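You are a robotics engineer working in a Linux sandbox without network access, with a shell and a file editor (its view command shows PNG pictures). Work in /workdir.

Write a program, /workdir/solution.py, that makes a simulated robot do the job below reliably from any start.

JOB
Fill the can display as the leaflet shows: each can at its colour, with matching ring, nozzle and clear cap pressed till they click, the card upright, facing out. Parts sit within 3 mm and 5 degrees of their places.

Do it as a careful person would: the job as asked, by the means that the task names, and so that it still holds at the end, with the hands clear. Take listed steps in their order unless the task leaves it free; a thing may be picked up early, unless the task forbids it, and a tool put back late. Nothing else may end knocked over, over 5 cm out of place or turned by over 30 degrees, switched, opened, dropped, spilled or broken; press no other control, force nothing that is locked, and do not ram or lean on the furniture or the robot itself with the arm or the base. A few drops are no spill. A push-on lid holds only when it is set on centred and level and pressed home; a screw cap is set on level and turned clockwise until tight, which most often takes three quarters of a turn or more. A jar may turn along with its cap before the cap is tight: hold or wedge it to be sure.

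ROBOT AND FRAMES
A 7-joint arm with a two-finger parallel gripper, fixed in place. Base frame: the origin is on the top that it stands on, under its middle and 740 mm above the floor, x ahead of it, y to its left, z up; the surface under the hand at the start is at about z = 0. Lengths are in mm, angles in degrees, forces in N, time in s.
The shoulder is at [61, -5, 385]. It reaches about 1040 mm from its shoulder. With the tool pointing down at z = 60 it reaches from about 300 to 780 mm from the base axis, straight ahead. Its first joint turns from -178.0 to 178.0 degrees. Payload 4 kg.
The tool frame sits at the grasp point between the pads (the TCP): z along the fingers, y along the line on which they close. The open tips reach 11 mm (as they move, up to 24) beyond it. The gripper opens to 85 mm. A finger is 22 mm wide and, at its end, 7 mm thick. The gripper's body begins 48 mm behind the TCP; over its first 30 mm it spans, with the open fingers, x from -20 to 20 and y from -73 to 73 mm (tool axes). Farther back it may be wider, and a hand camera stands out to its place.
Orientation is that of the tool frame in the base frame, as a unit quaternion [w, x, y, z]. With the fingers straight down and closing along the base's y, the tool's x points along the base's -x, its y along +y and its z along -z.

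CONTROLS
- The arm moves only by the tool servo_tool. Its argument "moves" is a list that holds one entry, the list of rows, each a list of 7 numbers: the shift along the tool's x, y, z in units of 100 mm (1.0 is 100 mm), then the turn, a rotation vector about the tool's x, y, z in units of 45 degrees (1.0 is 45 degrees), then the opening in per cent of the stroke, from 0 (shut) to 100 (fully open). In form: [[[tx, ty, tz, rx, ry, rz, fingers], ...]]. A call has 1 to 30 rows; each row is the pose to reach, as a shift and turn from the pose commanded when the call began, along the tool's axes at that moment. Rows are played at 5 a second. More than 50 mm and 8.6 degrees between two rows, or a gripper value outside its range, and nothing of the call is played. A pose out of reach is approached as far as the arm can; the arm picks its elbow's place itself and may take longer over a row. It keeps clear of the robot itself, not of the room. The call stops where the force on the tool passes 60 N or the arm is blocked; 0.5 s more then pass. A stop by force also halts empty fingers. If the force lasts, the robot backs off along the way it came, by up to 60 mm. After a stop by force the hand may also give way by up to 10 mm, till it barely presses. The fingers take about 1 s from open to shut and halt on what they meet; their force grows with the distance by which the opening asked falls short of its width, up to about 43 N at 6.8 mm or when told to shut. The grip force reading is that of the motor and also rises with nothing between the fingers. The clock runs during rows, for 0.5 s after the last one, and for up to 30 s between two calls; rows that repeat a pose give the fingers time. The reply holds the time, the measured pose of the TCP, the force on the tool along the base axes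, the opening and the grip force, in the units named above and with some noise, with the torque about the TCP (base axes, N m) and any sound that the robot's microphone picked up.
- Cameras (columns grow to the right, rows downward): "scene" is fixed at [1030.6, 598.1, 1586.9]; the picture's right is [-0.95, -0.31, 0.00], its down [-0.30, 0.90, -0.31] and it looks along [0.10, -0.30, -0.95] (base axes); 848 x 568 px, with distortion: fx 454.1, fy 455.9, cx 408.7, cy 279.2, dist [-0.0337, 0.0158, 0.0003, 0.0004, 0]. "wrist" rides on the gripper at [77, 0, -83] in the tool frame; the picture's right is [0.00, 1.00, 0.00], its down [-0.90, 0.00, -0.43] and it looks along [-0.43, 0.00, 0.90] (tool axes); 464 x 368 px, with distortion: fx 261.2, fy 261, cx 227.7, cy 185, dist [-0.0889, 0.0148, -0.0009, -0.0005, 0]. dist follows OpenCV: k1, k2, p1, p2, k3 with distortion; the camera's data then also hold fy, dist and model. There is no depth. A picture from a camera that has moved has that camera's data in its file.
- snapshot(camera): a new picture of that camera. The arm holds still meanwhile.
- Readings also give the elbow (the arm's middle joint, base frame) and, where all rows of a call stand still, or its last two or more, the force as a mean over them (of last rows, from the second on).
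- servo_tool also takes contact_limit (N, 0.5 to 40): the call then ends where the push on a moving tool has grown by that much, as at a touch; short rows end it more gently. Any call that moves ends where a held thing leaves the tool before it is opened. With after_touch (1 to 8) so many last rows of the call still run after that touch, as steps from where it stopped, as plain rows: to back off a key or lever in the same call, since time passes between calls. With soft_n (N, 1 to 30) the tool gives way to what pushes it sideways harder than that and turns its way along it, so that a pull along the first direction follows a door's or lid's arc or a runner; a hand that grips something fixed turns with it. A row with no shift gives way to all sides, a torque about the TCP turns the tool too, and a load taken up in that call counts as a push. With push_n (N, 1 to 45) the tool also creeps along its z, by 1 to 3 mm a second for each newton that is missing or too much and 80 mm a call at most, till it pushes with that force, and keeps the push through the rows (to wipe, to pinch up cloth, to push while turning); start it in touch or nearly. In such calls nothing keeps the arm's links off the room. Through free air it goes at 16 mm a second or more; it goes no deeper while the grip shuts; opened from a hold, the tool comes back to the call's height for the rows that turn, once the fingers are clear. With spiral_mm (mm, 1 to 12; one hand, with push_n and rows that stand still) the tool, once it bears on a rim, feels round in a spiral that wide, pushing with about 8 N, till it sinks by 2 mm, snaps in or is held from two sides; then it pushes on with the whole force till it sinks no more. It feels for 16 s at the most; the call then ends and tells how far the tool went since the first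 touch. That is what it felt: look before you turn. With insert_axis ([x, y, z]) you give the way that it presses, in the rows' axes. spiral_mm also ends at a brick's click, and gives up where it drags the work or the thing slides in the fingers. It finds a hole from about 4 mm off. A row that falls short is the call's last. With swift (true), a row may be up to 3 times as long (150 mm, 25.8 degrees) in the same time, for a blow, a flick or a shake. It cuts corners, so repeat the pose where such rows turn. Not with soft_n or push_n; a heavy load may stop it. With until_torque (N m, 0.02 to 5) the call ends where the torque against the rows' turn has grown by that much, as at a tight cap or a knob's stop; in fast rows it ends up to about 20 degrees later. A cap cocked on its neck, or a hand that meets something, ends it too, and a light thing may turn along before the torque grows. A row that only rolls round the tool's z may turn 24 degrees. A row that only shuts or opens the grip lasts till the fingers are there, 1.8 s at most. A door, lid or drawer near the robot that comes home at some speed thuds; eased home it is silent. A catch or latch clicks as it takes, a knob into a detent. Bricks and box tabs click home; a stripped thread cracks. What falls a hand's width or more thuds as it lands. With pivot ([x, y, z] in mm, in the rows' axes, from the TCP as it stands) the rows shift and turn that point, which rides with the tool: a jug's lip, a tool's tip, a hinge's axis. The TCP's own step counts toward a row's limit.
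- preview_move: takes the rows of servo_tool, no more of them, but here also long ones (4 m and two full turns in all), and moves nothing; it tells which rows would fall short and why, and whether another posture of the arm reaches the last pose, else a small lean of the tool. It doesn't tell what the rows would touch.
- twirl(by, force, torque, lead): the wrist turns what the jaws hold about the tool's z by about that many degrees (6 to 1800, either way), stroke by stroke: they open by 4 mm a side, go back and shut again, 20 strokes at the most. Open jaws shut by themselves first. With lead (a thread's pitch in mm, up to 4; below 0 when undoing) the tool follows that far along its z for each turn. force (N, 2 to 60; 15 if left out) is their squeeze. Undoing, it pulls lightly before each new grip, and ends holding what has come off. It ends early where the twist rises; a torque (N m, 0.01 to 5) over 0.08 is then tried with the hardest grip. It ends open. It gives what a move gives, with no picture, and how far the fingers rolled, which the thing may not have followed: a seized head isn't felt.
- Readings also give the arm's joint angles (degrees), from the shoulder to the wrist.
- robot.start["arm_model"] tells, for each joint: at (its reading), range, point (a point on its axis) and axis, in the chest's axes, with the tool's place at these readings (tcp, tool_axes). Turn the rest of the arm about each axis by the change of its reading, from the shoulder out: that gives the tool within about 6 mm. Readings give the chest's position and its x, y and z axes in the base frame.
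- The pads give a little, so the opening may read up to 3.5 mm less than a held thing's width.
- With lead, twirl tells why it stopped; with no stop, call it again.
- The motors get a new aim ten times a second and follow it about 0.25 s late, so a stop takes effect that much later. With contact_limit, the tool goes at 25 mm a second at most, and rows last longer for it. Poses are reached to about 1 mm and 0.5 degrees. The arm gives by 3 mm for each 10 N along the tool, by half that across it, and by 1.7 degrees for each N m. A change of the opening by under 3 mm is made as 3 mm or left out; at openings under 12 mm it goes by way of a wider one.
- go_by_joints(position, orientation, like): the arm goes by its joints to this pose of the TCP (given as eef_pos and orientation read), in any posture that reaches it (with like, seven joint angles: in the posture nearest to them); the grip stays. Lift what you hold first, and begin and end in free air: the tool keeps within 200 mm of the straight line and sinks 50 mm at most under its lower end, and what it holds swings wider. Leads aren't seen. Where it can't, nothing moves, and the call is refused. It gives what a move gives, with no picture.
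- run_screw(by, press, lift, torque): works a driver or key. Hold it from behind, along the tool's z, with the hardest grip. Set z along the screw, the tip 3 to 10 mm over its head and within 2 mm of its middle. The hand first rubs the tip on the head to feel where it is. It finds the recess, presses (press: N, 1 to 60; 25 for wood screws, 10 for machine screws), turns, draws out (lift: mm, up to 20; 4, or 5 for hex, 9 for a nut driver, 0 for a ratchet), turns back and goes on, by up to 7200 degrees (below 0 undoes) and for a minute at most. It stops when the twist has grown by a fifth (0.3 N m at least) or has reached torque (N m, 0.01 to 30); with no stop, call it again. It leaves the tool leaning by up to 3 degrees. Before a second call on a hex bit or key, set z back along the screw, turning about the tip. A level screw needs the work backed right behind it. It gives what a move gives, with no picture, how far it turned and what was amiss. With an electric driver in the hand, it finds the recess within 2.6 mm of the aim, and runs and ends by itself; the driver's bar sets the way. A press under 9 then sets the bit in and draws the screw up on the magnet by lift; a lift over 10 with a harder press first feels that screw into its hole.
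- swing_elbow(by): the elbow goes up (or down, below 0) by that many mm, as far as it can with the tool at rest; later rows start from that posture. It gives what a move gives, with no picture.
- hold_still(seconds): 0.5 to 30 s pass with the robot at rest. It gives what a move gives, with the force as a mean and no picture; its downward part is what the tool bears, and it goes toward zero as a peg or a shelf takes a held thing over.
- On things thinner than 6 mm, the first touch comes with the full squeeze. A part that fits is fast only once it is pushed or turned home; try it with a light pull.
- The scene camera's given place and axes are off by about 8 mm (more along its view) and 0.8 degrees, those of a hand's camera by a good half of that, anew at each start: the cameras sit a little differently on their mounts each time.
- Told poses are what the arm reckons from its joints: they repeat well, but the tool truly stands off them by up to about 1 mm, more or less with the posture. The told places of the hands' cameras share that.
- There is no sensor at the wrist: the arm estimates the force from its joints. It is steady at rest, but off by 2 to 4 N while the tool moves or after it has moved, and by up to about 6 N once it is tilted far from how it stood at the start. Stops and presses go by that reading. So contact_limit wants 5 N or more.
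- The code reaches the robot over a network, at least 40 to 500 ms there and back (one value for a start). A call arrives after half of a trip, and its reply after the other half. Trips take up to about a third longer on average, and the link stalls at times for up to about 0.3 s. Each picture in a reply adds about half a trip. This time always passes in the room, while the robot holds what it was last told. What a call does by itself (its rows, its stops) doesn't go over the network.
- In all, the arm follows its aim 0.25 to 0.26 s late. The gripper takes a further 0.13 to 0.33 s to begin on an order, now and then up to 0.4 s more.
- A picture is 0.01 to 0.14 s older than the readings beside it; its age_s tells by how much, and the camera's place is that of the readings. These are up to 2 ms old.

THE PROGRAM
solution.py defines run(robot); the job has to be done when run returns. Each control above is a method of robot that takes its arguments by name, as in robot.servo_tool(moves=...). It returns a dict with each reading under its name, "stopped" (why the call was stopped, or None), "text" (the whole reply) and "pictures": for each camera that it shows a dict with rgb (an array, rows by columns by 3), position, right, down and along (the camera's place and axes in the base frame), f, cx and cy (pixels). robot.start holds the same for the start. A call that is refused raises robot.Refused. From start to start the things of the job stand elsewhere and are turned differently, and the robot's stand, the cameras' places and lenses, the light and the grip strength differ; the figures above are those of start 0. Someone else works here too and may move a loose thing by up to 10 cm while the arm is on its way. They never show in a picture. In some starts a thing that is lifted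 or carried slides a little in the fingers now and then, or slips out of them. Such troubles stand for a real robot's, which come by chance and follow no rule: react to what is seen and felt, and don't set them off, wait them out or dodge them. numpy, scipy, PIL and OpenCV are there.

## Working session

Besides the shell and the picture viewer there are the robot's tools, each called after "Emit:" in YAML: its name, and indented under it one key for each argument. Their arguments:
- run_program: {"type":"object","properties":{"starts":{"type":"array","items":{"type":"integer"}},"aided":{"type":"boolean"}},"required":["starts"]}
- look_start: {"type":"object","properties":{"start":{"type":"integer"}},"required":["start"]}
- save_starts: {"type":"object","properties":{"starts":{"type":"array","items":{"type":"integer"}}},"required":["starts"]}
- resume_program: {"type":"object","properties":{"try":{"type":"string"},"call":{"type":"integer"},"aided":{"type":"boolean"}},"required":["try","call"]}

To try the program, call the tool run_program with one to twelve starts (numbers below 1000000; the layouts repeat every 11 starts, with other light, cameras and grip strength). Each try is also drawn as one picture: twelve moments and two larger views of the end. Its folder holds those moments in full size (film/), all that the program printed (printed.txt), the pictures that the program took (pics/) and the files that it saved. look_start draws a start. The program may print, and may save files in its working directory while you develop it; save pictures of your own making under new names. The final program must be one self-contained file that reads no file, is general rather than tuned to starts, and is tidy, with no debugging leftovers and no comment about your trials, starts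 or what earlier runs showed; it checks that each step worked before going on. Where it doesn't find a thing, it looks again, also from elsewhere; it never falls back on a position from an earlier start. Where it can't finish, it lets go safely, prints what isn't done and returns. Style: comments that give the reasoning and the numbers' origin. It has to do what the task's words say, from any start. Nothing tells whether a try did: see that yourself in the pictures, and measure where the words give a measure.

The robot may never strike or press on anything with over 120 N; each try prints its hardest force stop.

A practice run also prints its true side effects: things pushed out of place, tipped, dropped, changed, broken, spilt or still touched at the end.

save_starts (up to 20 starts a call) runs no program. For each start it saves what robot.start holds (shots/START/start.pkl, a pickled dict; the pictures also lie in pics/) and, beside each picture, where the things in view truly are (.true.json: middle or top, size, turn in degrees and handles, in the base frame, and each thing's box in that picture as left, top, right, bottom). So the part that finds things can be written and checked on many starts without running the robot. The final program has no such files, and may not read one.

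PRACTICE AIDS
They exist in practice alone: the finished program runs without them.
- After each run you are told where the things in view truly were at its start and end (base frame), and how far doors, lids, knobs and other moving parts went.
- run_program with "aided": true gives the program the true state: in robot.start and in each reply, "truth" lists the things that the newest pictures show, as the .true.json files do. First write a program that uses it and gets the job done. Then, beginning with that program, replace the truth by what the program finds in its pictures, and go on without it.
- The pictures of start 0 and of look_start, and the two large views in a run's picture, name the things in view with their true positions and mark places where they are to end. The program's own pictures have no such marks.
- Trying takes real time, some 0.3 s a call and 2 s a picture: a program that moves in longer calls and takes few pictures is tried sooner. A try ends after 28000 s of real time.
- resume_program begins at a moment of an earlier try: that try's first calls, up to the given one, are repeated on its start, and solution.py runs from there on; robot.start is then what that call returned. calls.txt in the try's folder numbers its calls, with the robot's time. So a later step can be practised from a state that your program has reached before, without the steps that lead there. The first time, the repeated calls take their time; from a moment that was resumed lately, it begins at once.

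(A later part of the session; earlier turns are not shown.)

View /workdir/my/a.png

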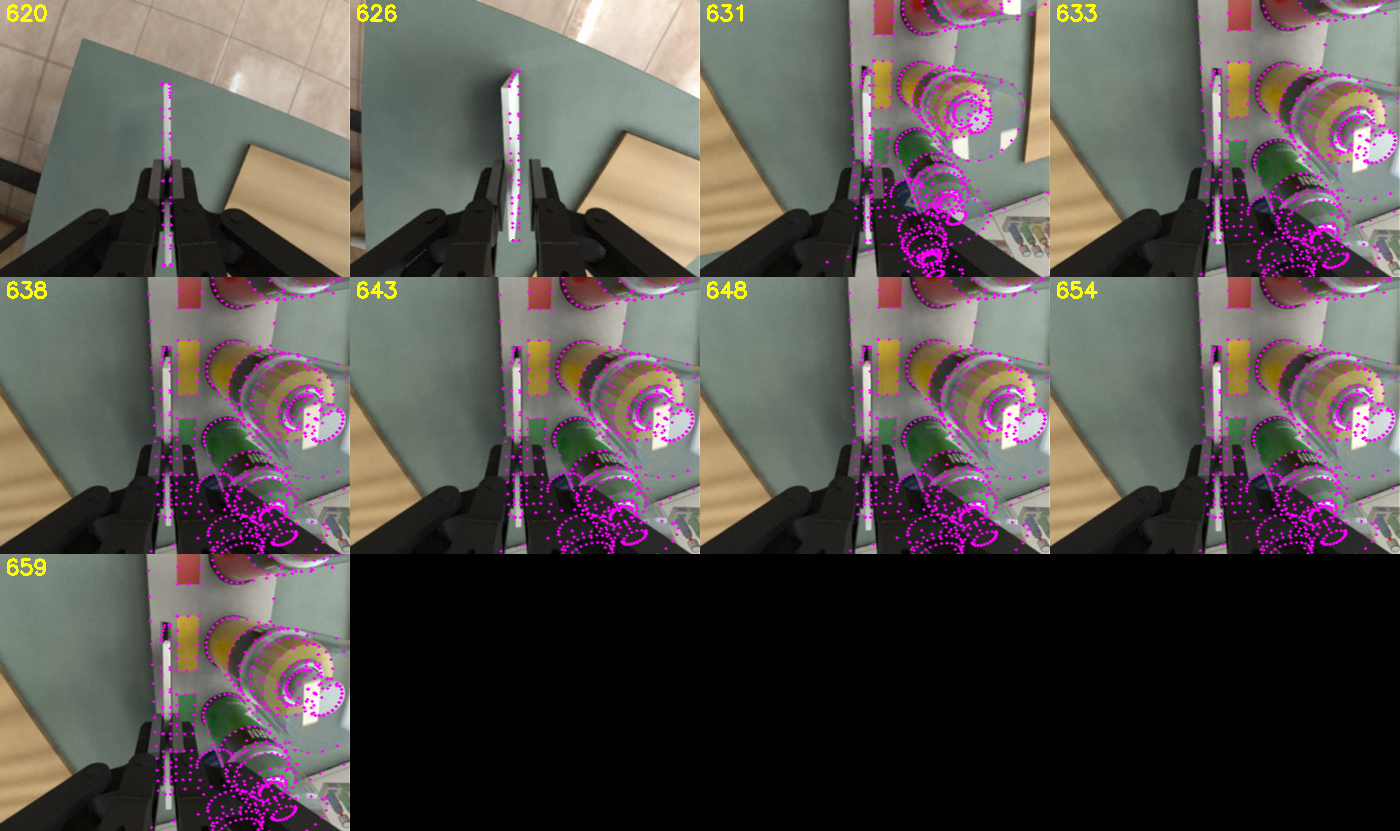

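```bash
cd /workdir/my; wc src/*.py; cat src/a_geometry.py src/b_things.py
```

```text
    82    371   2809 src/a_geometry.py
   271   1847  12433 src/b_things.py
    91    761   4721 src/c_armmodel.py
   220   1509  11496 src/d_vision.py
   386   2727  21395 src/e_scene.py
   224   1365  10940 src/f_arm.py
   215   1555  12174 src/g_plan.py
   415   2175  19294 src/h_job.py
   117    497   7185 src/z_debug.py
    26     69   1455 src/z_exp1.py
  2047  12876 103902 total
"""Fill the can display: cans, rings, nozzles, caps and last the card, in the leaflet's order.

Everything is found with the wrist camera, by laying the outlines of known shapes over its
pictures. Lengths are in mm, angles in degrees, forces in N; poses are 4x4 matrices in the base
frame, and most functions take whole stacks of them at once.
"""
import copy
import itertools

import cv2
import numpy as np
from numpy.linalg import inv, norm
from scipy.spatial.transform import Rotation

X, Y, Z = np.eye(3)
HEADINGS = np.arange(0, 360, 15)
RANDOM = np.random.default_rng(0)


class Trouble(Exception):
    """A step did not work out; the message says which."""


# ---------------------------------------------------------------------------------- geometry

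def pose(place=(0, 0, 0), axes=np.eye(3)):
    place, axes = np.asarray(place, float), np.asarray(axes, float)
    T = np.zeros(np.broadcast_shapes(place.shape[:-1], axes.shape[:-2]) + (4, 4))
    T[..., :3, :3], T[..., :3, 3], T[..., 3, 3] = axes, place, 1
    return T


def spin(vector):
    """The rotation matrix of a rotation vector."""
    vector = np.asarray(vector, float)
    axes = Rotation.from_rotvec(vector.reshape(-1, 3), degrees=True).as_matrix()
    return axes.reshape(vector.shape[:-1] + (3, 3))


def about(axis, angle):
    return spin(np.multiply.outer(angle, axis))


def turn_between(A, B):
    """The rotation vector from pose A to pose B, in A's axes."""
    return Rotation.from_matrix(A[:3, :3].T @ B[:3, :3]).as_rotvec(degrees=True)


def downward(heading, lean=0):
    """Tool axes with the fingers down and the camera looking towards the heading. The lean
    swings the fingers that way too, about the line on which they close."""
    return about(Z, heading) @ about(-Y, lean) @ np.diag([-1., 1, -1])


def apply(T, points):
    return points @ np.swapaxes(T[..., :3, :3], -1, -2) + T[..., None, :3, 3]


def shifted(T, by):
    return pose(T[..., :3, 3] + by, T[..., :3, :3])


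def angle_from_up(direction):
    return np.degrees(np.arccos(np.clip(direction[..., 2], -1, 1)))


def grid(*values):
    """All combinations of the given values, as one flat array for each of them."""
    return [a.ravel() for a in np.meshgrid(*values, indexing='ij')]


def climb(score, spread, x, rounds, tries):
    """Maximise a score of stacked vectors by the cross-entropy method: try a random cloud round x,
    move to its best sixth and take that sixth's shape for the next cloud."""
    shape = np.diag(spread)
    for _ in range(rounds):
        steps = RANDOM.standard_normal((tries, len(x))) @ shape
        steps[0] = 0
        best = steps[np.argsort(-score(x + steps))[:tries // 6]]
        x = x + best.mean(0)
        shape = np.linalg.qr(np.vstack([best * .85 / len(best) ** .5, shape * .4]), mode='r')
    return x


# ------------------------------------------------------------------------------------ things
# All sizes were measured in close pictures, to about 0.3 mm. An outline is a list of
# (points, cue): a line that runs anticlockwise round a region as the eye sees it, and the cue
# (see View.edges) by which that region stands out. Eyes are given in the thing's own frame.

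COLOURS = ('red', 'yellow', 'green', 'blue')
POCKET_X = dict(zip(COLOURS, (-108, -36, 36, 108)))


def rectangle(x, y, length, width, z, steps):
    corners = np.array([[-1, -1], [1, -1], [1, 1], [-1, 1], [-1, -1]]) * [length, width] / 2
    sides = [np.linspace(*corners[i:i + 2], steps[i % 2], endpoint=False) for i in range(4)]
    line = np.vstack(sides + [corners[:1]]) + [x, y]
    return np.c_[line, np.full(len(line), z)]


def cylindrical(radius, angle, z):
    return np.stack(np.broadcast_arrays(radius * np.cos(angle), radius * np.sin(angle), z), -1)


def arc(eyes, radius, z, half=180, steps=16):
    """That part of a circle round the axis which lies within half degrees of the eye's side."""
    angles = np.radians(half * np.linspace(-1, 1, steps + 1))
    return cylindrical(radius, np.arctan2(eyes[:, 1:2], eyes[:, :1]) + angles, z)


def sleeve(eyes, r0, z0, r1, z1, ends=True):
    """The outline of a cone's wall from z0 to z1, with or without its end faces."""
    height = eyes[:, 2:]
    off_axis = np.hypot(eyes[:, :1], eyes[:, 1:2]) + 1e-9
    half = np.arccos(np.clip((r0 + (r1 - r0) * (height - z0) / (z1 - z0)) / off_axis, -1, 1))
    # An end face that is in view is bounded by its far arc, a hidden one by its near arc.
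    low = 2 * half - 2 * np.pi * (ends & (height < z0))
    high = 2 * np.pi * (ends & (height > z1)) - 2 * half
    along, up = np.arange(12) / 12, np.arange(3) / 3
    angle = np.hstack([low * along - half, half + 0 * up, high * along + half, 0 * up - half, -half])
    level = np.r_[0 * along, up, 1 + 0 * along, 1 - up, 0]
    return cylindrical(r0 + (r1 - r0) * level, np.arctan2(eyes[:, 1:2], eyes[:, :1]) + angle,
                       z0 + (z1 - z0) * level)


class Thing:
    """A rigid box or cylinder. Its frame T lies in the middle of its underside, z up through it."""
    round = seated = False
    # The least Scene.presence that counts. Real things give 0.6 to 1 and bare places 0.2; the plainer a
    # thing's outline, the more it gets from the edges of other things.
    evident = .4

    def __init__(self, name, T=None, size=None, colour=None):
        self.name, self.T, self.colour = name, T, colour
        self.size = np.array(size or self.size, float)
        self.width, self.height = self.size[1:]

    @property
    def centre(self):
        return self.T[:3, 3] + self.T[:3, 2] * self.height / 2

    @property
    def top(self):
        return apply(self.T, self.skin())[:, 2].max()

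    def marks(self, eyes):
        """Those lines of its outline that tell it from other things."""
        return [(line, cue) for line, cue in self.outline(eyes) if cue in TINTS]

    def shows_from(self, eye):
        return norm(eye - self.centre) < 400

    def skin(self):
        """Points whose hull is the thing."""
        if self.round:
            angle, z = grid(np.radians(np.arange(0, 360, 22.5)), [0, self.height])
            return cylindrical(self.width / 2, angle, z)
        return np.stack(grid(np.linspace(-.5, .5, 7), np.linspace(-.5, .5, 3), [0, 1]), -1) * self.size

    def beyond(self, x, y, z):
        """How far points in its own frame lie outside each of its pairs of faces."""
        ends = abs(z - self.height / 2) - self.height / 2
        if self.round:
            return np.hypot(x, y) - self.width / 2, ends
        return abs(x) - self.size[0] / 2, abs(y) - self.width / 2, ends

    def distance(self, points, T=None):
        local = apply(inv(self.T if T is None else T), points)
        beyond = np.array(self.beyond(*np.moveaxis(local, -1, 0)))
        return norm(np.maximum(beyond, 0), axis=0) + np.minimum(beyond.max(0), 0)


class Holder(Thing):
    size = (300, 105, 30)

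    def outline(self, eyes):
        patches = [(rectangle(x, -21, 48, 18, 30.3, (4, 2)), colour) for colour, x in POCKET_X.items()]
        return patches + [(rectangle(0, 0, 300, 105, 30, (16, 6)), 'any')]


class Leaflet(Thing):
    """An A3 sheet that leans back by 30 degrees over a foot plate; T lies under its lower edge."""
    size = (422, 195, 268)
    SHEET = pose([0, 0, 7], about(X, 59.5))
    PRINT = apply(SHEET, np.stack(grid(np.linspace(-200, 200, 24), np.linspace(10, 290, 17), [0]), -1))

    def outline(self, eyes):
        return [(apply(self.SHEET, rectangle(0, 150.5, 421, 301, 0, (10, 7))), 'paper')]

    def skin(self):
        x, y = grid(np.linspace(-213, 213, 15), np.linspace(0, 1, 11))
        return np.vstack([apply(self.SHEET, np.c_[x, 304 * y, 0 * y]), np.c_[x, self.width * y, 0 * y]])

    def beyond(self, x, y, z):
        return abs(x) - 211, y - self.width, z - self.height, (z - 7) * .508 - y * .862


class Part(Thing):
    """A thing to be fitted.

    seat: its place in the holder's frame.   short: how far above that the hand is to bring it.
    entry: how much higher still it meets its mate.   engaged: resting no higher than this, it is in.
    snaps: it needs a push.
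    holds: heights for the grip, best first.   wall: the heights between which pads can bear on it.
    bearing: how much of that makes a firm grip.
    """
    round = snaps = True
    short = 0

    def __init__(self, kind, colour=None):
        super().__init__(f'{colour} {kind}' if colour else kind, colour=colour)
        self.pocket, self.last_seen = colour, None
        self.missed_at, self.shunned = [], []       # where it was looked for in vain; hand poses that failed
        self.pivot = 41 if kind == 'can' else self.height / 2       # the middle of what shows best

    @property
    def seat(self):
        return pose([POCKET_X[self.pocket], 18, self.seat_z])

    @property
    def toppled(self):
        """Such a part is stood up first: that shows which way up it is, and allows a firm grip."""
        return bool(self.snaps and self.T[2, 2] < .7)

    def balls(self):
        """The part as balls (x, y, z, radius), for carrying it past other things."""
        radius = self.width / 2 if self.round else 8
        x, z = grid([0] if self.round else np.linspace(-48, 48, 5),
                    np.linspace(radius * .7, self.height - radius * .7, 4))
        return np.c_[x, 0 * x, z, np.full(len(x), radius * 1.15)]


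class Can(Part):
    size = (45, 45, 125)
    seat_z, entry, engaged, snaps = 8, 22, 10, False
    holds, wall, bearing = (84, 60, 35), (2, 100), 28

    def outline(self, eyes):
        lowest = self.entry if self.seated else 3
        shoulder = sleeve(eyes, 22.5, 79, 22.5, 101)[:, 12:]
        return [(sleeve(eyes, 22.5, lowest, 22.5, 79, ends=False), self.colour),    # the label
                (arc(eyes, 22.5, 96.5, 60, 6), 'bright'),                           # over its black band
                (shoulder, 'any'), (shoulder[:, 3:-3], 'white'),
                (arc(eyes, 10.7, 117.8, steps=12), 'any')]                          # the valve cup

    def faces(self, eye):
        return norm(eye[:2]) - 22.5 > .25 * abs(eye[2] - 50)

    def shows_from(self, eye):
        return super().shows_from(eye) and self.faces(apply(inv(self.T), eye[None])[0])

    def paint(self, eyes):
        """Places that have its colour. Seen at a glancing angle, the label only mirrors the table."""
        heights = (28, 40, 52, 64, 74) if self.faces(eyes[0]) else ()
        return np.hstack([np.zeros((1, 0, 3))] + [arc(eyes, 22.5, z, 50, 4) for z in heights])

    def skin(self):
        body = super().skin()
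        return np.vstack([body * [1, 1, 104 / 125], body * [.5, .5, 1]])

    def beyond(self, x, y, z):
        # The last face cuts the corner off between the shoulder and the valve.
        return (*super().beyond(x, y, z), (np.hypot(x, y) - 22.5) * .8 + (z - 104) * .6)


class Ring(Part):
    size, evident = (39, 39, 12), .5
    seat_z, entry, engaged = 112.5, 21, 7
    holds, wall, bearing = (6,), (0, 11), 9

    def outline(self, eyes):
        above = eyes[:, 2:] > 6
        # Of the bore's far end, an arc shows through its near end: the shorter, the more slanting the view.
        slant = np.hypot(eyes[:, :1], eyes[:, 1:2]) / (abs(eyes[:, 2:] - 6) + 1e-9)
        half = np.degrees(np.arccos(np.minimum(slant * 12 / 23, 1))) * np.where(above, -.8, .8)
        return [(sleeve(eyes, 19.2, 0, 18.3, 11.2), self.colour),
                (arc(eyes, 11.5, 12. * above), 'any'),
                (arc(-eyes, 12.4, 12. * ~above, half, 4), self.colour),
                (arc(eyes, 19.2 - above, 11.4 * above, 60, 6), 'any')]

    def paint(self, eyes):
        """The top may be blown out by the light; the wall shows only from the side."""
        top, wall = arc(eyes, 15, 12. * (eyes[:, 2:] > 6), steps=8), arc(eyes, 18.7, 5, 60, 8)
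        return np.hstack([top, wall]) if norm(eyes[0, :2]) > .5 * abs(eyes[0, 2]) else top


class Nozzle(Part):
    size, evident = (14.8, 14.8, 16), .55
    seat_z, entry, engaged = 126, 7.5, 12
    holds, wall, bearing = (9,), (0, 15.5), 12

    def outline(self, eyes):
        body, end = sleeve(eyes, 7.4, 0, 7.4, 15.3), 16. * (eyes[:, 2:] > 8)
        return [(body, 'white'), (body, 'any'), (arc(eyes, 6.7, end, 80, 6), 'any')]

    def marks(self, eyes):
        # Of a standing one only the top is sure to catch the light.
        return [(arc(eyes, 6.7, 16), 'white')] if self.T[2, 2] > .7 else super().marks(eyes)

    def shading(self):
        """Places on it, their normals and how bright they should be: the more so the more they face
        up, but for the hollow underside."""
        angle, z = grid(np.radians(HEADINGS), [4, 12])
        points = np.vstack([cylindrical(7.4, angle, z), cylindrical(3.7, angle, 16 * (z > 8))])
        own = np.vstack([cylindrical(1, angle, 0), cylindrical(0, angle, np.sign(z - 8))])
        normals = own @ self.T[:3, :3].T
        return apply(self.T, points), normals, (.65 + .35 * normals[:, 2]) * np.where(own[:, 2] < 0, .4, 1)


class Cap(Part):
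    size, evident = (46.4, 46.4, 39), .6
    seat_z, entry, engaged = 108.5, 34, 11
    holds, wall, bearing = (28, 20), (0, 37), 22

    def outline(self, eyes):
        return [(sleeve(eyes, 23.1, 0, 23.1, 37.5), 'clear'),
                (arc(eyes, 21.8, 39. * (eyes[:, 2:] > 20), 70, 6), 'any')]


class Card(Part):
    """Its printed, purple face looks along its -y; the back and the edges are white."""
    size, evident, round = (110, 4, 65), .75, False
    # The hand does not fit any deeper between the caps, so the card slides the last bit down its slot.
    seat_z, short, entry, engaged, snaps = 8, 12, 10, -2, False
    holds, wall, bearing = (59,), (0, 65), 12

    @property
    def seat(self):
        return pose([0, -40, self.seat_z])

    def corners(self, eyes):
        """Round its silhouette: the corners are low on faces in view, and at the top on hidden ones."""
        left, right, face = 65. * np.array([eyes[:, 0] > -55, eyes[:, 0] < 55, abs(eyes[:, 1]) < 2])
        top = np.full(len(eyes), 65.)
        z = np.stack([top, top, right, right, face, face, left, left, top], 1)
        x, y = np.array([[-1, 1, 1, 1, 1, -1, -1, -1, -1], [-1, -1, -1, 1, 1, 1, 1, -1, -1]]) * [[55], [2.1]]
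        return np.stack(np.broadcast_arrays(x, y, z), -1)

    def outline(self, eyes):
        side = np.sign(eyes[:, None, 1:2])
        corners, top = self.corners(eyes) * (side * Y + X + Z), rectangle(0, 0, 110, 4.4, 65, (8, 1)) * (side * (X + Y) + Z)
        sides = [np.linspace(corners[:, i], corners[:, i + 1], steps, endpoint=False, axis=1)
                 for i, steps in enumerate((6, 4, 1, 4, 6, 4, 1, 4))]
        # The upper edge is brighter than all behind it, but not always than the face in front of it.
        return [(top[:, :9], 'edge'), (top[:, 8:], 'any'), (np.hstack(sides + [corners[:, -1:]]), 'any')]

    marks = outline

    def ends(self, eyes):
        """The short edges: seen edge-on, they alone tell where it is along its length. An end face in
        shade shows only by its upper edge, one in the light only by its lower edge."""
        lower = [self.corners(eyes)[:, i:i + 2] for i in (2, 6)]
        return [(line, 'edge') for line in lower + [line * [1, 1, 0] + 65 * Z for line in lower]]
```

```bash
cd /workdir/my; cat src/c_armmodel.py src/d_vision.py
```

```text
# ------------------------------------------------------------------------- the arm as a model
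# Links and ranges are those of robot.start['arm_model'], set out for the arm standing straight up.

SHOULDER = np.array([60, 0, 384.8])
UPPER_ARM, FOREARM, WRIST_TO_TCP = 420.8, 314.4, 309.5
JOINT_AXES = (Z, Y, -Z, Y, -Z, Y, -Z)
# The first two joints keep the arm in front, since the robot's mast stands behind the shoulder.
JOINT_LOW = np.array([-97, -8, -170, 8, -168, -112, -168])
JOINT_HIGH = np.array([97, 122, 170, 141, 168, 112, 168])
CAMERA = pose([77, 0, -83.7], about(-Y, 25.5) @ about(Z, 90))
# The plate that carries the arm, the foot under it and the arm's first link, as the wrist camera shows them.
ROBOT = [Thing('plate', pose([15, 47, 68]), (214, 340, 37)), Thing('foot', pose(), (224, 224, 68)),
         Thing('column', pose([60, 0, 0]), (96, 96, 440))]


def forward(joints):
    """The tool's pose, and the places of the elbow and the wrist."""
    axes, chain = np.eye(3), []
    for i, axis in enumerate(JOINT_AXES):
        axes = axes @ about(axis, joints[..., i])
        chain.append(axes[..., 2])
    elbow = SHOULDER + UPPER_ARM * chain[1]
    wrist = elbow + FOREARM * chain[3]
    return pose(wrist + WRIST_TO_TCP * chain[5], axes @ about(Z, 180)), elbow, wrist


def postures(T):
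    """The two sets of joint angles (the wrist bent either way) that reach a pose with the elbow
    straight up, or NaN. They stand along the last axis but one."""
    x, y, z = np.moveaxis(T[..., :3, 3] - WRIST_TO_TCP * T[..., :3, 2] - SHOULDER, -1, 0)
    cosine = (x * x + y * y + z * z - UPPER_ARM ** 2 - FOREARM ** 2) / (2 * UPPER_ARM * FOREARM)
    bend = np.arccos(np.clip(cosine, -1, 1))
    pitch = np.arctan2(np.hypot(x, y), z) - np.arctan2(np.sin(bend), UPPER_ARM / FOREARM + np.cos(bend))
    swing, pitch, bend = np.degrees([np.arctan2(y, x), pitch, bend])
    rest = about(-Y, pitch + bend) @ about(-Z, swing) @ T[..., :3, :3] @ about(Z, 180)
    twist = -np.degrees(np.arctan2(rest[..., 1, 2], rest[..., 0, 2]))
    roll = -np.degrees(np.arctan2(rest[..., 2, 1], -rest[..., 2, 0]))
    one = np.stack([swing, pitch, 0 * x, bend, twist, angle_from_up(rest[..., 2]), roll], -1)
    both = np.stack([one, one * [1, 1, 1, 1, 1, -1, 1] + [0, 0, 0, 0, 180, 0, 180]], -2)
    both = (both + 180) % 360 - 180
    both[((both < JOINT_LOW) | (both > JOINT_HIGH)).any(-1)] = np.nan
    return both


def strain(joints):
    """A cost for postures near a joint's end or a singularity, where straight moves and the force
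    estimate go wrong. About 1 is worth avoiding; unreachable is infinite."""
    to_end = np.minimum(joints - JOINT_LOW, JOINT_HIGH - joints)
    cost = (np.maximum(1 - to_end / [20, 12, 20, 16, 40, 15, 40], 0) ** 2).sum(-1) * 2
    cost += np.maximum(1 - abs(joints[..., 5]) / 20, 0) + abs(joints[..., [4, 6]]).sum(-1) / 600
    return np.nan_to_num(cost, nan=np.inf, posinf=np.inf)


def easiest(T):
    """The least strained posture for each pose, and its strain."""
    both = postures(T)
    cost = strain(both)
    return np.take_along_axis(both, cost.argmin(-1)[..., None, None], -2)[..., 0, :], cost.min(-1)


def knuckle(opening):
    """The y and z of a finger's inner joint: it rides on a 57.5 mm link from (13.2, -77.5) and lies
    7.5 mm outside the pad. The fingertip is 44.5 mm further along z."""
    y = opening / 2 + 7.5
    return y, (57.5 ** 2 - (y - 13.2) ** 2) ** .5 - 77.5


def fingertip(opening):
    return knuckle(opening)[1] + 44.5


def hand_balls(opening, pads=True):
    """The hand as balls (x, y, z, radius) in the tool frame."""
    y, z = knuckle(opening)
    swing = np.arctan2(z + 77.5, y - 13.2) - np.radians(55)
    elbow = np.array([30.6, -83.5]) + 31.7 * np.array([np.cos(swing), np.sin(swing)])
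    joint = np.array([y + 18, z - 6.5])
    finger = [(x, *p, 8) for p in np.linspace(joint, elbow, 5) for x in (-5.5, 5.5)]
    finger += [(x, *p, 6) for p in np.linspace([y, z], [13.2, -77.5], 3)[:2] for x in (-13.5, 0, 13.5)]
    finger += [(x, y + 8, z + 2, 8) for x in (-5.5, 5.5)]
    if pads:
        finger += [(x, y - 7.5 + r, z + dz, r) for r, dz in ((3.5, 41), (4, 33), (5.5, 24), (6.5, 14))
                   for x in (r - 11, 0, 11 - r)]
    finger = np.array(finger)
    body = [(0, -22, -72, 22), (0, 22, -72, 22), (0, 0, -72, 24), (0, -48, -85, 16), (0, 48, -85, 16),
            (0, 0, -100, 40), (0, 0, -130, 42), (0, 0, -165, 47), (0, 0, -210, 47), (0, 0, -260, 50),
            (-38, 0, -102, 26), (82, 0, -101, 22), (58, 0, -115, 20),        # plug and camera
            (56, -26, -153, 28), (56, 26, -153, 28)]                         # the arm's own camera bar
    return np.vstack([finger, finger * [1, -1, 1, 1], body])


# ------------------------------------------------------------------------------------ vision

# Weights on red, green and blue by which each tint rises into a thing, scaled so that a good edge
# gives about 0.5. A clear cap only makes what lies behind it a little bluer.
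TINTS = {'red': (1, -.7, -.3), 'yellow': (.6, .6, -1.2), 'green': (-.9, 1.5, -.6),
         'blue': (-.6, -.4, 1), 'clear': (0, -4, 4), 'white': (0, -1.5, 1.5), 'paper': (1.5, -1.5, 0),
         'edge': (-.8, .8, 0)}
BLURS = np.array([.8, 1.4, 2.5, 4.5])


def sample(image, pixels):
    flat = np.clip(pixels, -9, 999).astype(np.float32).reshape(-1, pixels.shape[-2], 2)
    values = cv2.remap(image, flat, None, cv2.INTER_LINEAR, borderMode=cv2.BORDER_REPLICATE)
    return values.reshape(pixels.shape[:-1] + image.shape[2:])


class Camera:
    """What is learnt about the wrist camera: its true pose in its told one, and how the table's
    green comes out in it, as log(red / green) and log(blue / green)."""

    def __init__(self):
        self.offset = np.eye(4)
        self.table_tint = None

    def learn_tint(self, views):
        """The table's green is the commonest of the tints that a colour cast can make of it. A cast
        trades red for blue, but hardly changes their sum."""
        rgb = np.vstack([view.soft(BLURS[2])[view.unhidden() > 0] * view.level + 8 for view in views])
        rgb = rgb[(rgb.mean(1) > 50) & (rgb.max(1) < 240)]
        counts, edges, _ = np.histogram2d(*np.log(rgb[:, ::2] / rgb[:, 1:2]).T, np.linspace(-.4, .4, 161))
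        red, blue = grid(*[(edges[1:] + edges[:-1]) / 2] * 2)
        likely = peak(red + blue, -.18, .05) * peak(red - blue, .07, .15)
        best = (cv2.GaussianBlur(counts, (0, 0), 3).ravel() * likely).argmax()
        self.table_tint = np.array([red[best], blue[best]])


class View:
    """One picture of the wrist camera."""

    def __init__(self, camera, picture, opening):
        self.camera, self.opening, self.rgb = camera, opening, picture['rgb']
        axes = Rotation.from_matrix(np.array([picture[k] for k in ('right', 'down', 'along')]).T)
        self.told = pose(picture['position'], axes.as_matrix())
        self.tool = self.told @ inv(CAMERA)
        self.focal = np.array([picture['f'], picture.get('fy', picture['f'])])
        self.middle = np.array([picture['cx'], picture['cy']])
        self.distortion = picture.get('dist', (0,) * 5)
        self.level = float(np.median(self.rgb[:len(self.rgb) * 5 // 8])) + 1
        self.blurred, self.held = {}, []

    @property
    def T(self):
        return self.told @ self.camera.offset

    def project(self, points):
        """Pixels of points that are given in the camera's frame."""
        depth = np.maximum(points[..., 2], 1)
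        x, y = points[..., 0] / depth, points[..., 1] / depth
        k1, k2, p1, p2, k3 = self.distortion
        r2 = np.minimum(x * x + y * y, 3)
        k = 1 + r2 * (k1 + r2 * (k2 + r2 * k3)) + 2 * (p1 * y + p2 * x)
        return np.stack([x * k + p2 * r2, y * k + p1 * r2], -1) * self.focal + self.middle

    def pixels(self, points):
        return self.project(apply(inv(self.T), points))

    def shows(self, place, within):
        return norm(place - self.T[:3, 3]) < within and bool(sample(self.unhidden(), self.pixels(place[None]))[0])

    def between_pads(self, thing):
        """The camera looks in between the pads, so they hide nothing that lies there."""
        return abs((inv(self.tool) @ [*thing.centre, 1])[1]) + thing.width / 2 < self.opening / 2 + 4

    def soft(self, blur):
        """The picture blurred, and scaled so that the median of its part above the fingers is 1."""
        if blur not in self.blurred:
            self.blurred[blur] = cv2.GaussianBlur(np.float32(self.rgb / self.level), (0, 0), blur)
        return self.blurred[blur]

    def blur_for(self, thing, mm):
        pixels = mm * self.focal[0] / norm(thing.centre - self.T[:3, 3])
        return BLURS[abs(BLURS - pixels).argmin()]

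    def unhidden(self, things=(), hand=True):
        """1 for the pixels that neither the hand nor any of these things covers, else 0."""
        mask = np.zeros(self.rgb.shape[:2], np.uint8)
        mask[4:-4, 4:-4] = 1
        balls = hand_balls(self.opening)
        centres = apply(inv(self.T) @ self.tool, balls[:, :3])
        for centre, pixel, radius in zip(centres, self.project(centres), balls[:, 3]):
            if hand and radius < 10 and centre[2] > 20:
                size = (radius + 1.5) * self.focal[0] / centre[2] + 2
                cv2.circle(mask, pixel.round().astype(int), int(size), 0, -1)
        for thing in things:
            points = apply(inv(self.T) @ thing.T, thing.skin())
            points = points[points[:, 2] > 10]
            if len(points) > 2:
                hull = cv2.convexHull(self.project(points).clip(-3000, 3000).round().astype(np.int32))
                cv2.fillConvexPoly(mask, hull, 0)
                cv2.polylines(mask, [hull], True, 0, 4)
        return mask

    def edges(self, cue, inner, outer, blur):
        """How strongly the cue rises from the outer to the inner pixels. Tints are compared
        cross-wise, not as ratios: shadows then count for nothing, and yet the measure is linear in
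        the mix of two colours, so that it peaks right on a blurred edge."""
        a, b = sample(self.soft(blur), inner), sample(self.soft(blur), outer)
        light_a, light_b = a.mean(-1), b.mean(-1)
        light = light_a - light_b
        tint = a * light_b[..., None] - b * light_a[..., None]
        if cue == 'bright':
            return light
        if cue == 'any':
            return np.sqrt(2 * (tint * tint).sum(-1) + light * light / 4)
        return tint @ np.float32(TINTS[cue]) + light * .4 * (cue in ('white', 'paper', 'edge'))

    def trace(self, outline, poses, blur, mask, steady=False):
        """For the pieces of an outline at poses in the camera's frame: the strength of their cue, their
        lengths in pixels and whether they show. When steady, the first pose settles the last two
        for all, so that no pose gains by creeping out of cover or towards the camera."""
        eyes = -(poses[:, None, :3, 3] @ poses[:, :3, :3])[:, 0]
        for line, cue in outline(eyes):
            pixels = np.float32(self.project(apply(poses, line)))
            step, middle = np.diff(pixels, axis=1), (pixels[:, 1:] + pixels[:, :-1]) / 2
            length = np.hypot(step[..., 0], step[..., 1]) + 1e-6
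            inward = step[..., ::-1] * np.float32([blur, -blur]) / length[..., None]
            rows = slice(1 if steady else None)
            yield (self.edges(cue, middle + inward, middle - inward, blur),
                   np.minimum(length[rows], 25), sample(mask, middle[rows]))

    def match(self, *how):
        """How well the outline lies on edges. Through asinh, a miss costs its square near an edge
        whatever the contrast, and a piece that finds no edge costs a bounded amount."""
        return sum((np.arcsinh(strength / .08) * length * shows).sum(1)
                   for strength, length, shows in self.trace(*how))

    def shading_miss(self, points, normals, expected):
        """By what share of their brightest, in the mean, the places in view are lit otherwise than expected."""
        sight = self.T[:3, 3] - points[0]
        facing, light = np.maximum(normals @ sight / norm(sight) - .25, 0), self.tints(points)[2]
        misses = light / light[facing > 0].max() - expected / expected[facing > 0].max()
        return np.average(misses ** 2, weights=facing) ** .5

    def tints(self, points):
        """At these places: log(red / green) and log(blue / green) less the table's, and the light."""
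        rgb = (sample(self.soft(BLURS[0]), self.pixels(points)) * self.level + 8) / 255
        return (np.log(rgb[..., 0] / rgb[..., 1]) - self.camera.table_tint[0],
                np.log(rgb[..., 2] / rgb[..., 1]) - self.camera.table_tint[1], rgb.mean(-1))


def peak(value, middle, width):
    return np.exp(-.5 * ((value - middle) / width) ** 2)


def likeness(kind, red, blue, light):
    """How much charts of View.tints look like a kind of surface, from 0 to about 1. The middles and
    widths are those of the tints of each surface, in light and in shade."""
    def over_surroundings(chart, scale):
        # A median keeps the boards' edges, so they don't stand out as a blur would make them.
        levels = np.uint8(np.clip(chart * scale + 128, 0, 255))
        return (np.float32(levels) - cv2.medianBlur(levels, 31)) / scale

    if kind in COLOURS:
        hue = np.degrees(np.arctan2(blue - .04, red - .1))
        middle, width, grey = {'red': (-3, 25, .25), 'yellow': (-80, 18, .33), 'green': (-130, 25, .22),
                               'blue': (120, 35, .13)}[kind]
        strong = np.clip((np.hypot(blue - .04, red - .1) - grey) / .2, 0, 1)
        return strong * peak((hue - middle + 180) % 360, 180, width)
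    if kind == 'table':
        return peak(red, 0, .045) * peak(blue, 0, .06) * (light > .2) * (light < .88)
    if kind == 'wood':
        return peak(red, .27, .11) * peak(blue, -.23, .09)
    if kind == 'bare':
        return likeness('table', red, blue, light) + likeness('wood', red, blue, light)
    if kind == 'white':
        return np.clip(over_surroundings(np.log(light) + blue, 100) / .4, 0, 1) * peak(blue, .04, .15)
    return np.clip(over_surroundings(blue, 300) / .05, -.5, 1)


def chart_points(z, middle=(430, 50), half=(660, 930), step=3):
    """A level grid of places. By default it spans all that the arm can reach."""
    x, y = np.meshgrid(*(np.arange(m - h, m + h, step) for m, h in zip(middle, half)), indexing='ij')
    return np.stack([x, y, np.full(x.shape, float(z))], -1)


def chart(views, kind, points, hidden_by=(), confirmed=False):
    """The likeness of places to a kind of surface, as a mean over the views that show them. Only
    what really lies at the grid's height falls on the same place in all views. To be confirmed,
    it must do so without its best view, which rules out glints."""
    values, weights = np.zeros((2, len(views)) + points.shape[:2], np.float32)
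    for i, view in enumerate(views):
        shows = sample(view.unhidden(hidden_by), view.pixels(points))
        if shows.any():
            values[i] = shows * likeness(kind, *view.tints(points))
            weights[i] = shows * (500 / norm(points - view.T[:3, 3], axis=-1)) ** 2
    if confirmed:
        np.put_along_axis(weights, (values + (weights > 0)).argmax(0)[None], 0, 0)
    return (values * weights).sum(0) / (weights.sum(0) + .15)


def streaks(values, length):
    """How well a thin line of this many cells, in any direction, lies on a chart at each place."""
    x, y = np.meshgrid(*[np.arange(length) - length // 2] * 2)
    lines = [np.float32(peak(x * np.sin(a) - y * np.cos(a), 0, .8) * (np.hypot(x, y) < length / 2))
             for a in np.radians(np.arange(0, 180, 5))]
    means = np.array([cv2.filter2D(values, -1, line / line.sum()) for line in lines])
    return means.max(0) - means.mean(0)


def summits(values, points, blur, floor, count):
    """The places of the highest local maxima of a chart."""
    values = cv2.GaussianBlur(values, (0, 0), blur / (points[1, 0, 0] - points[0, 0, 0]))
    found = (values == cv2.dilate(values, np.ones((7, 7)))) & (values > floor)
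    return points[found][np.argsort(-values[found])[:count]]


def on_surface(places, yaws):
    return pose(places, about(Z, yaws))
```

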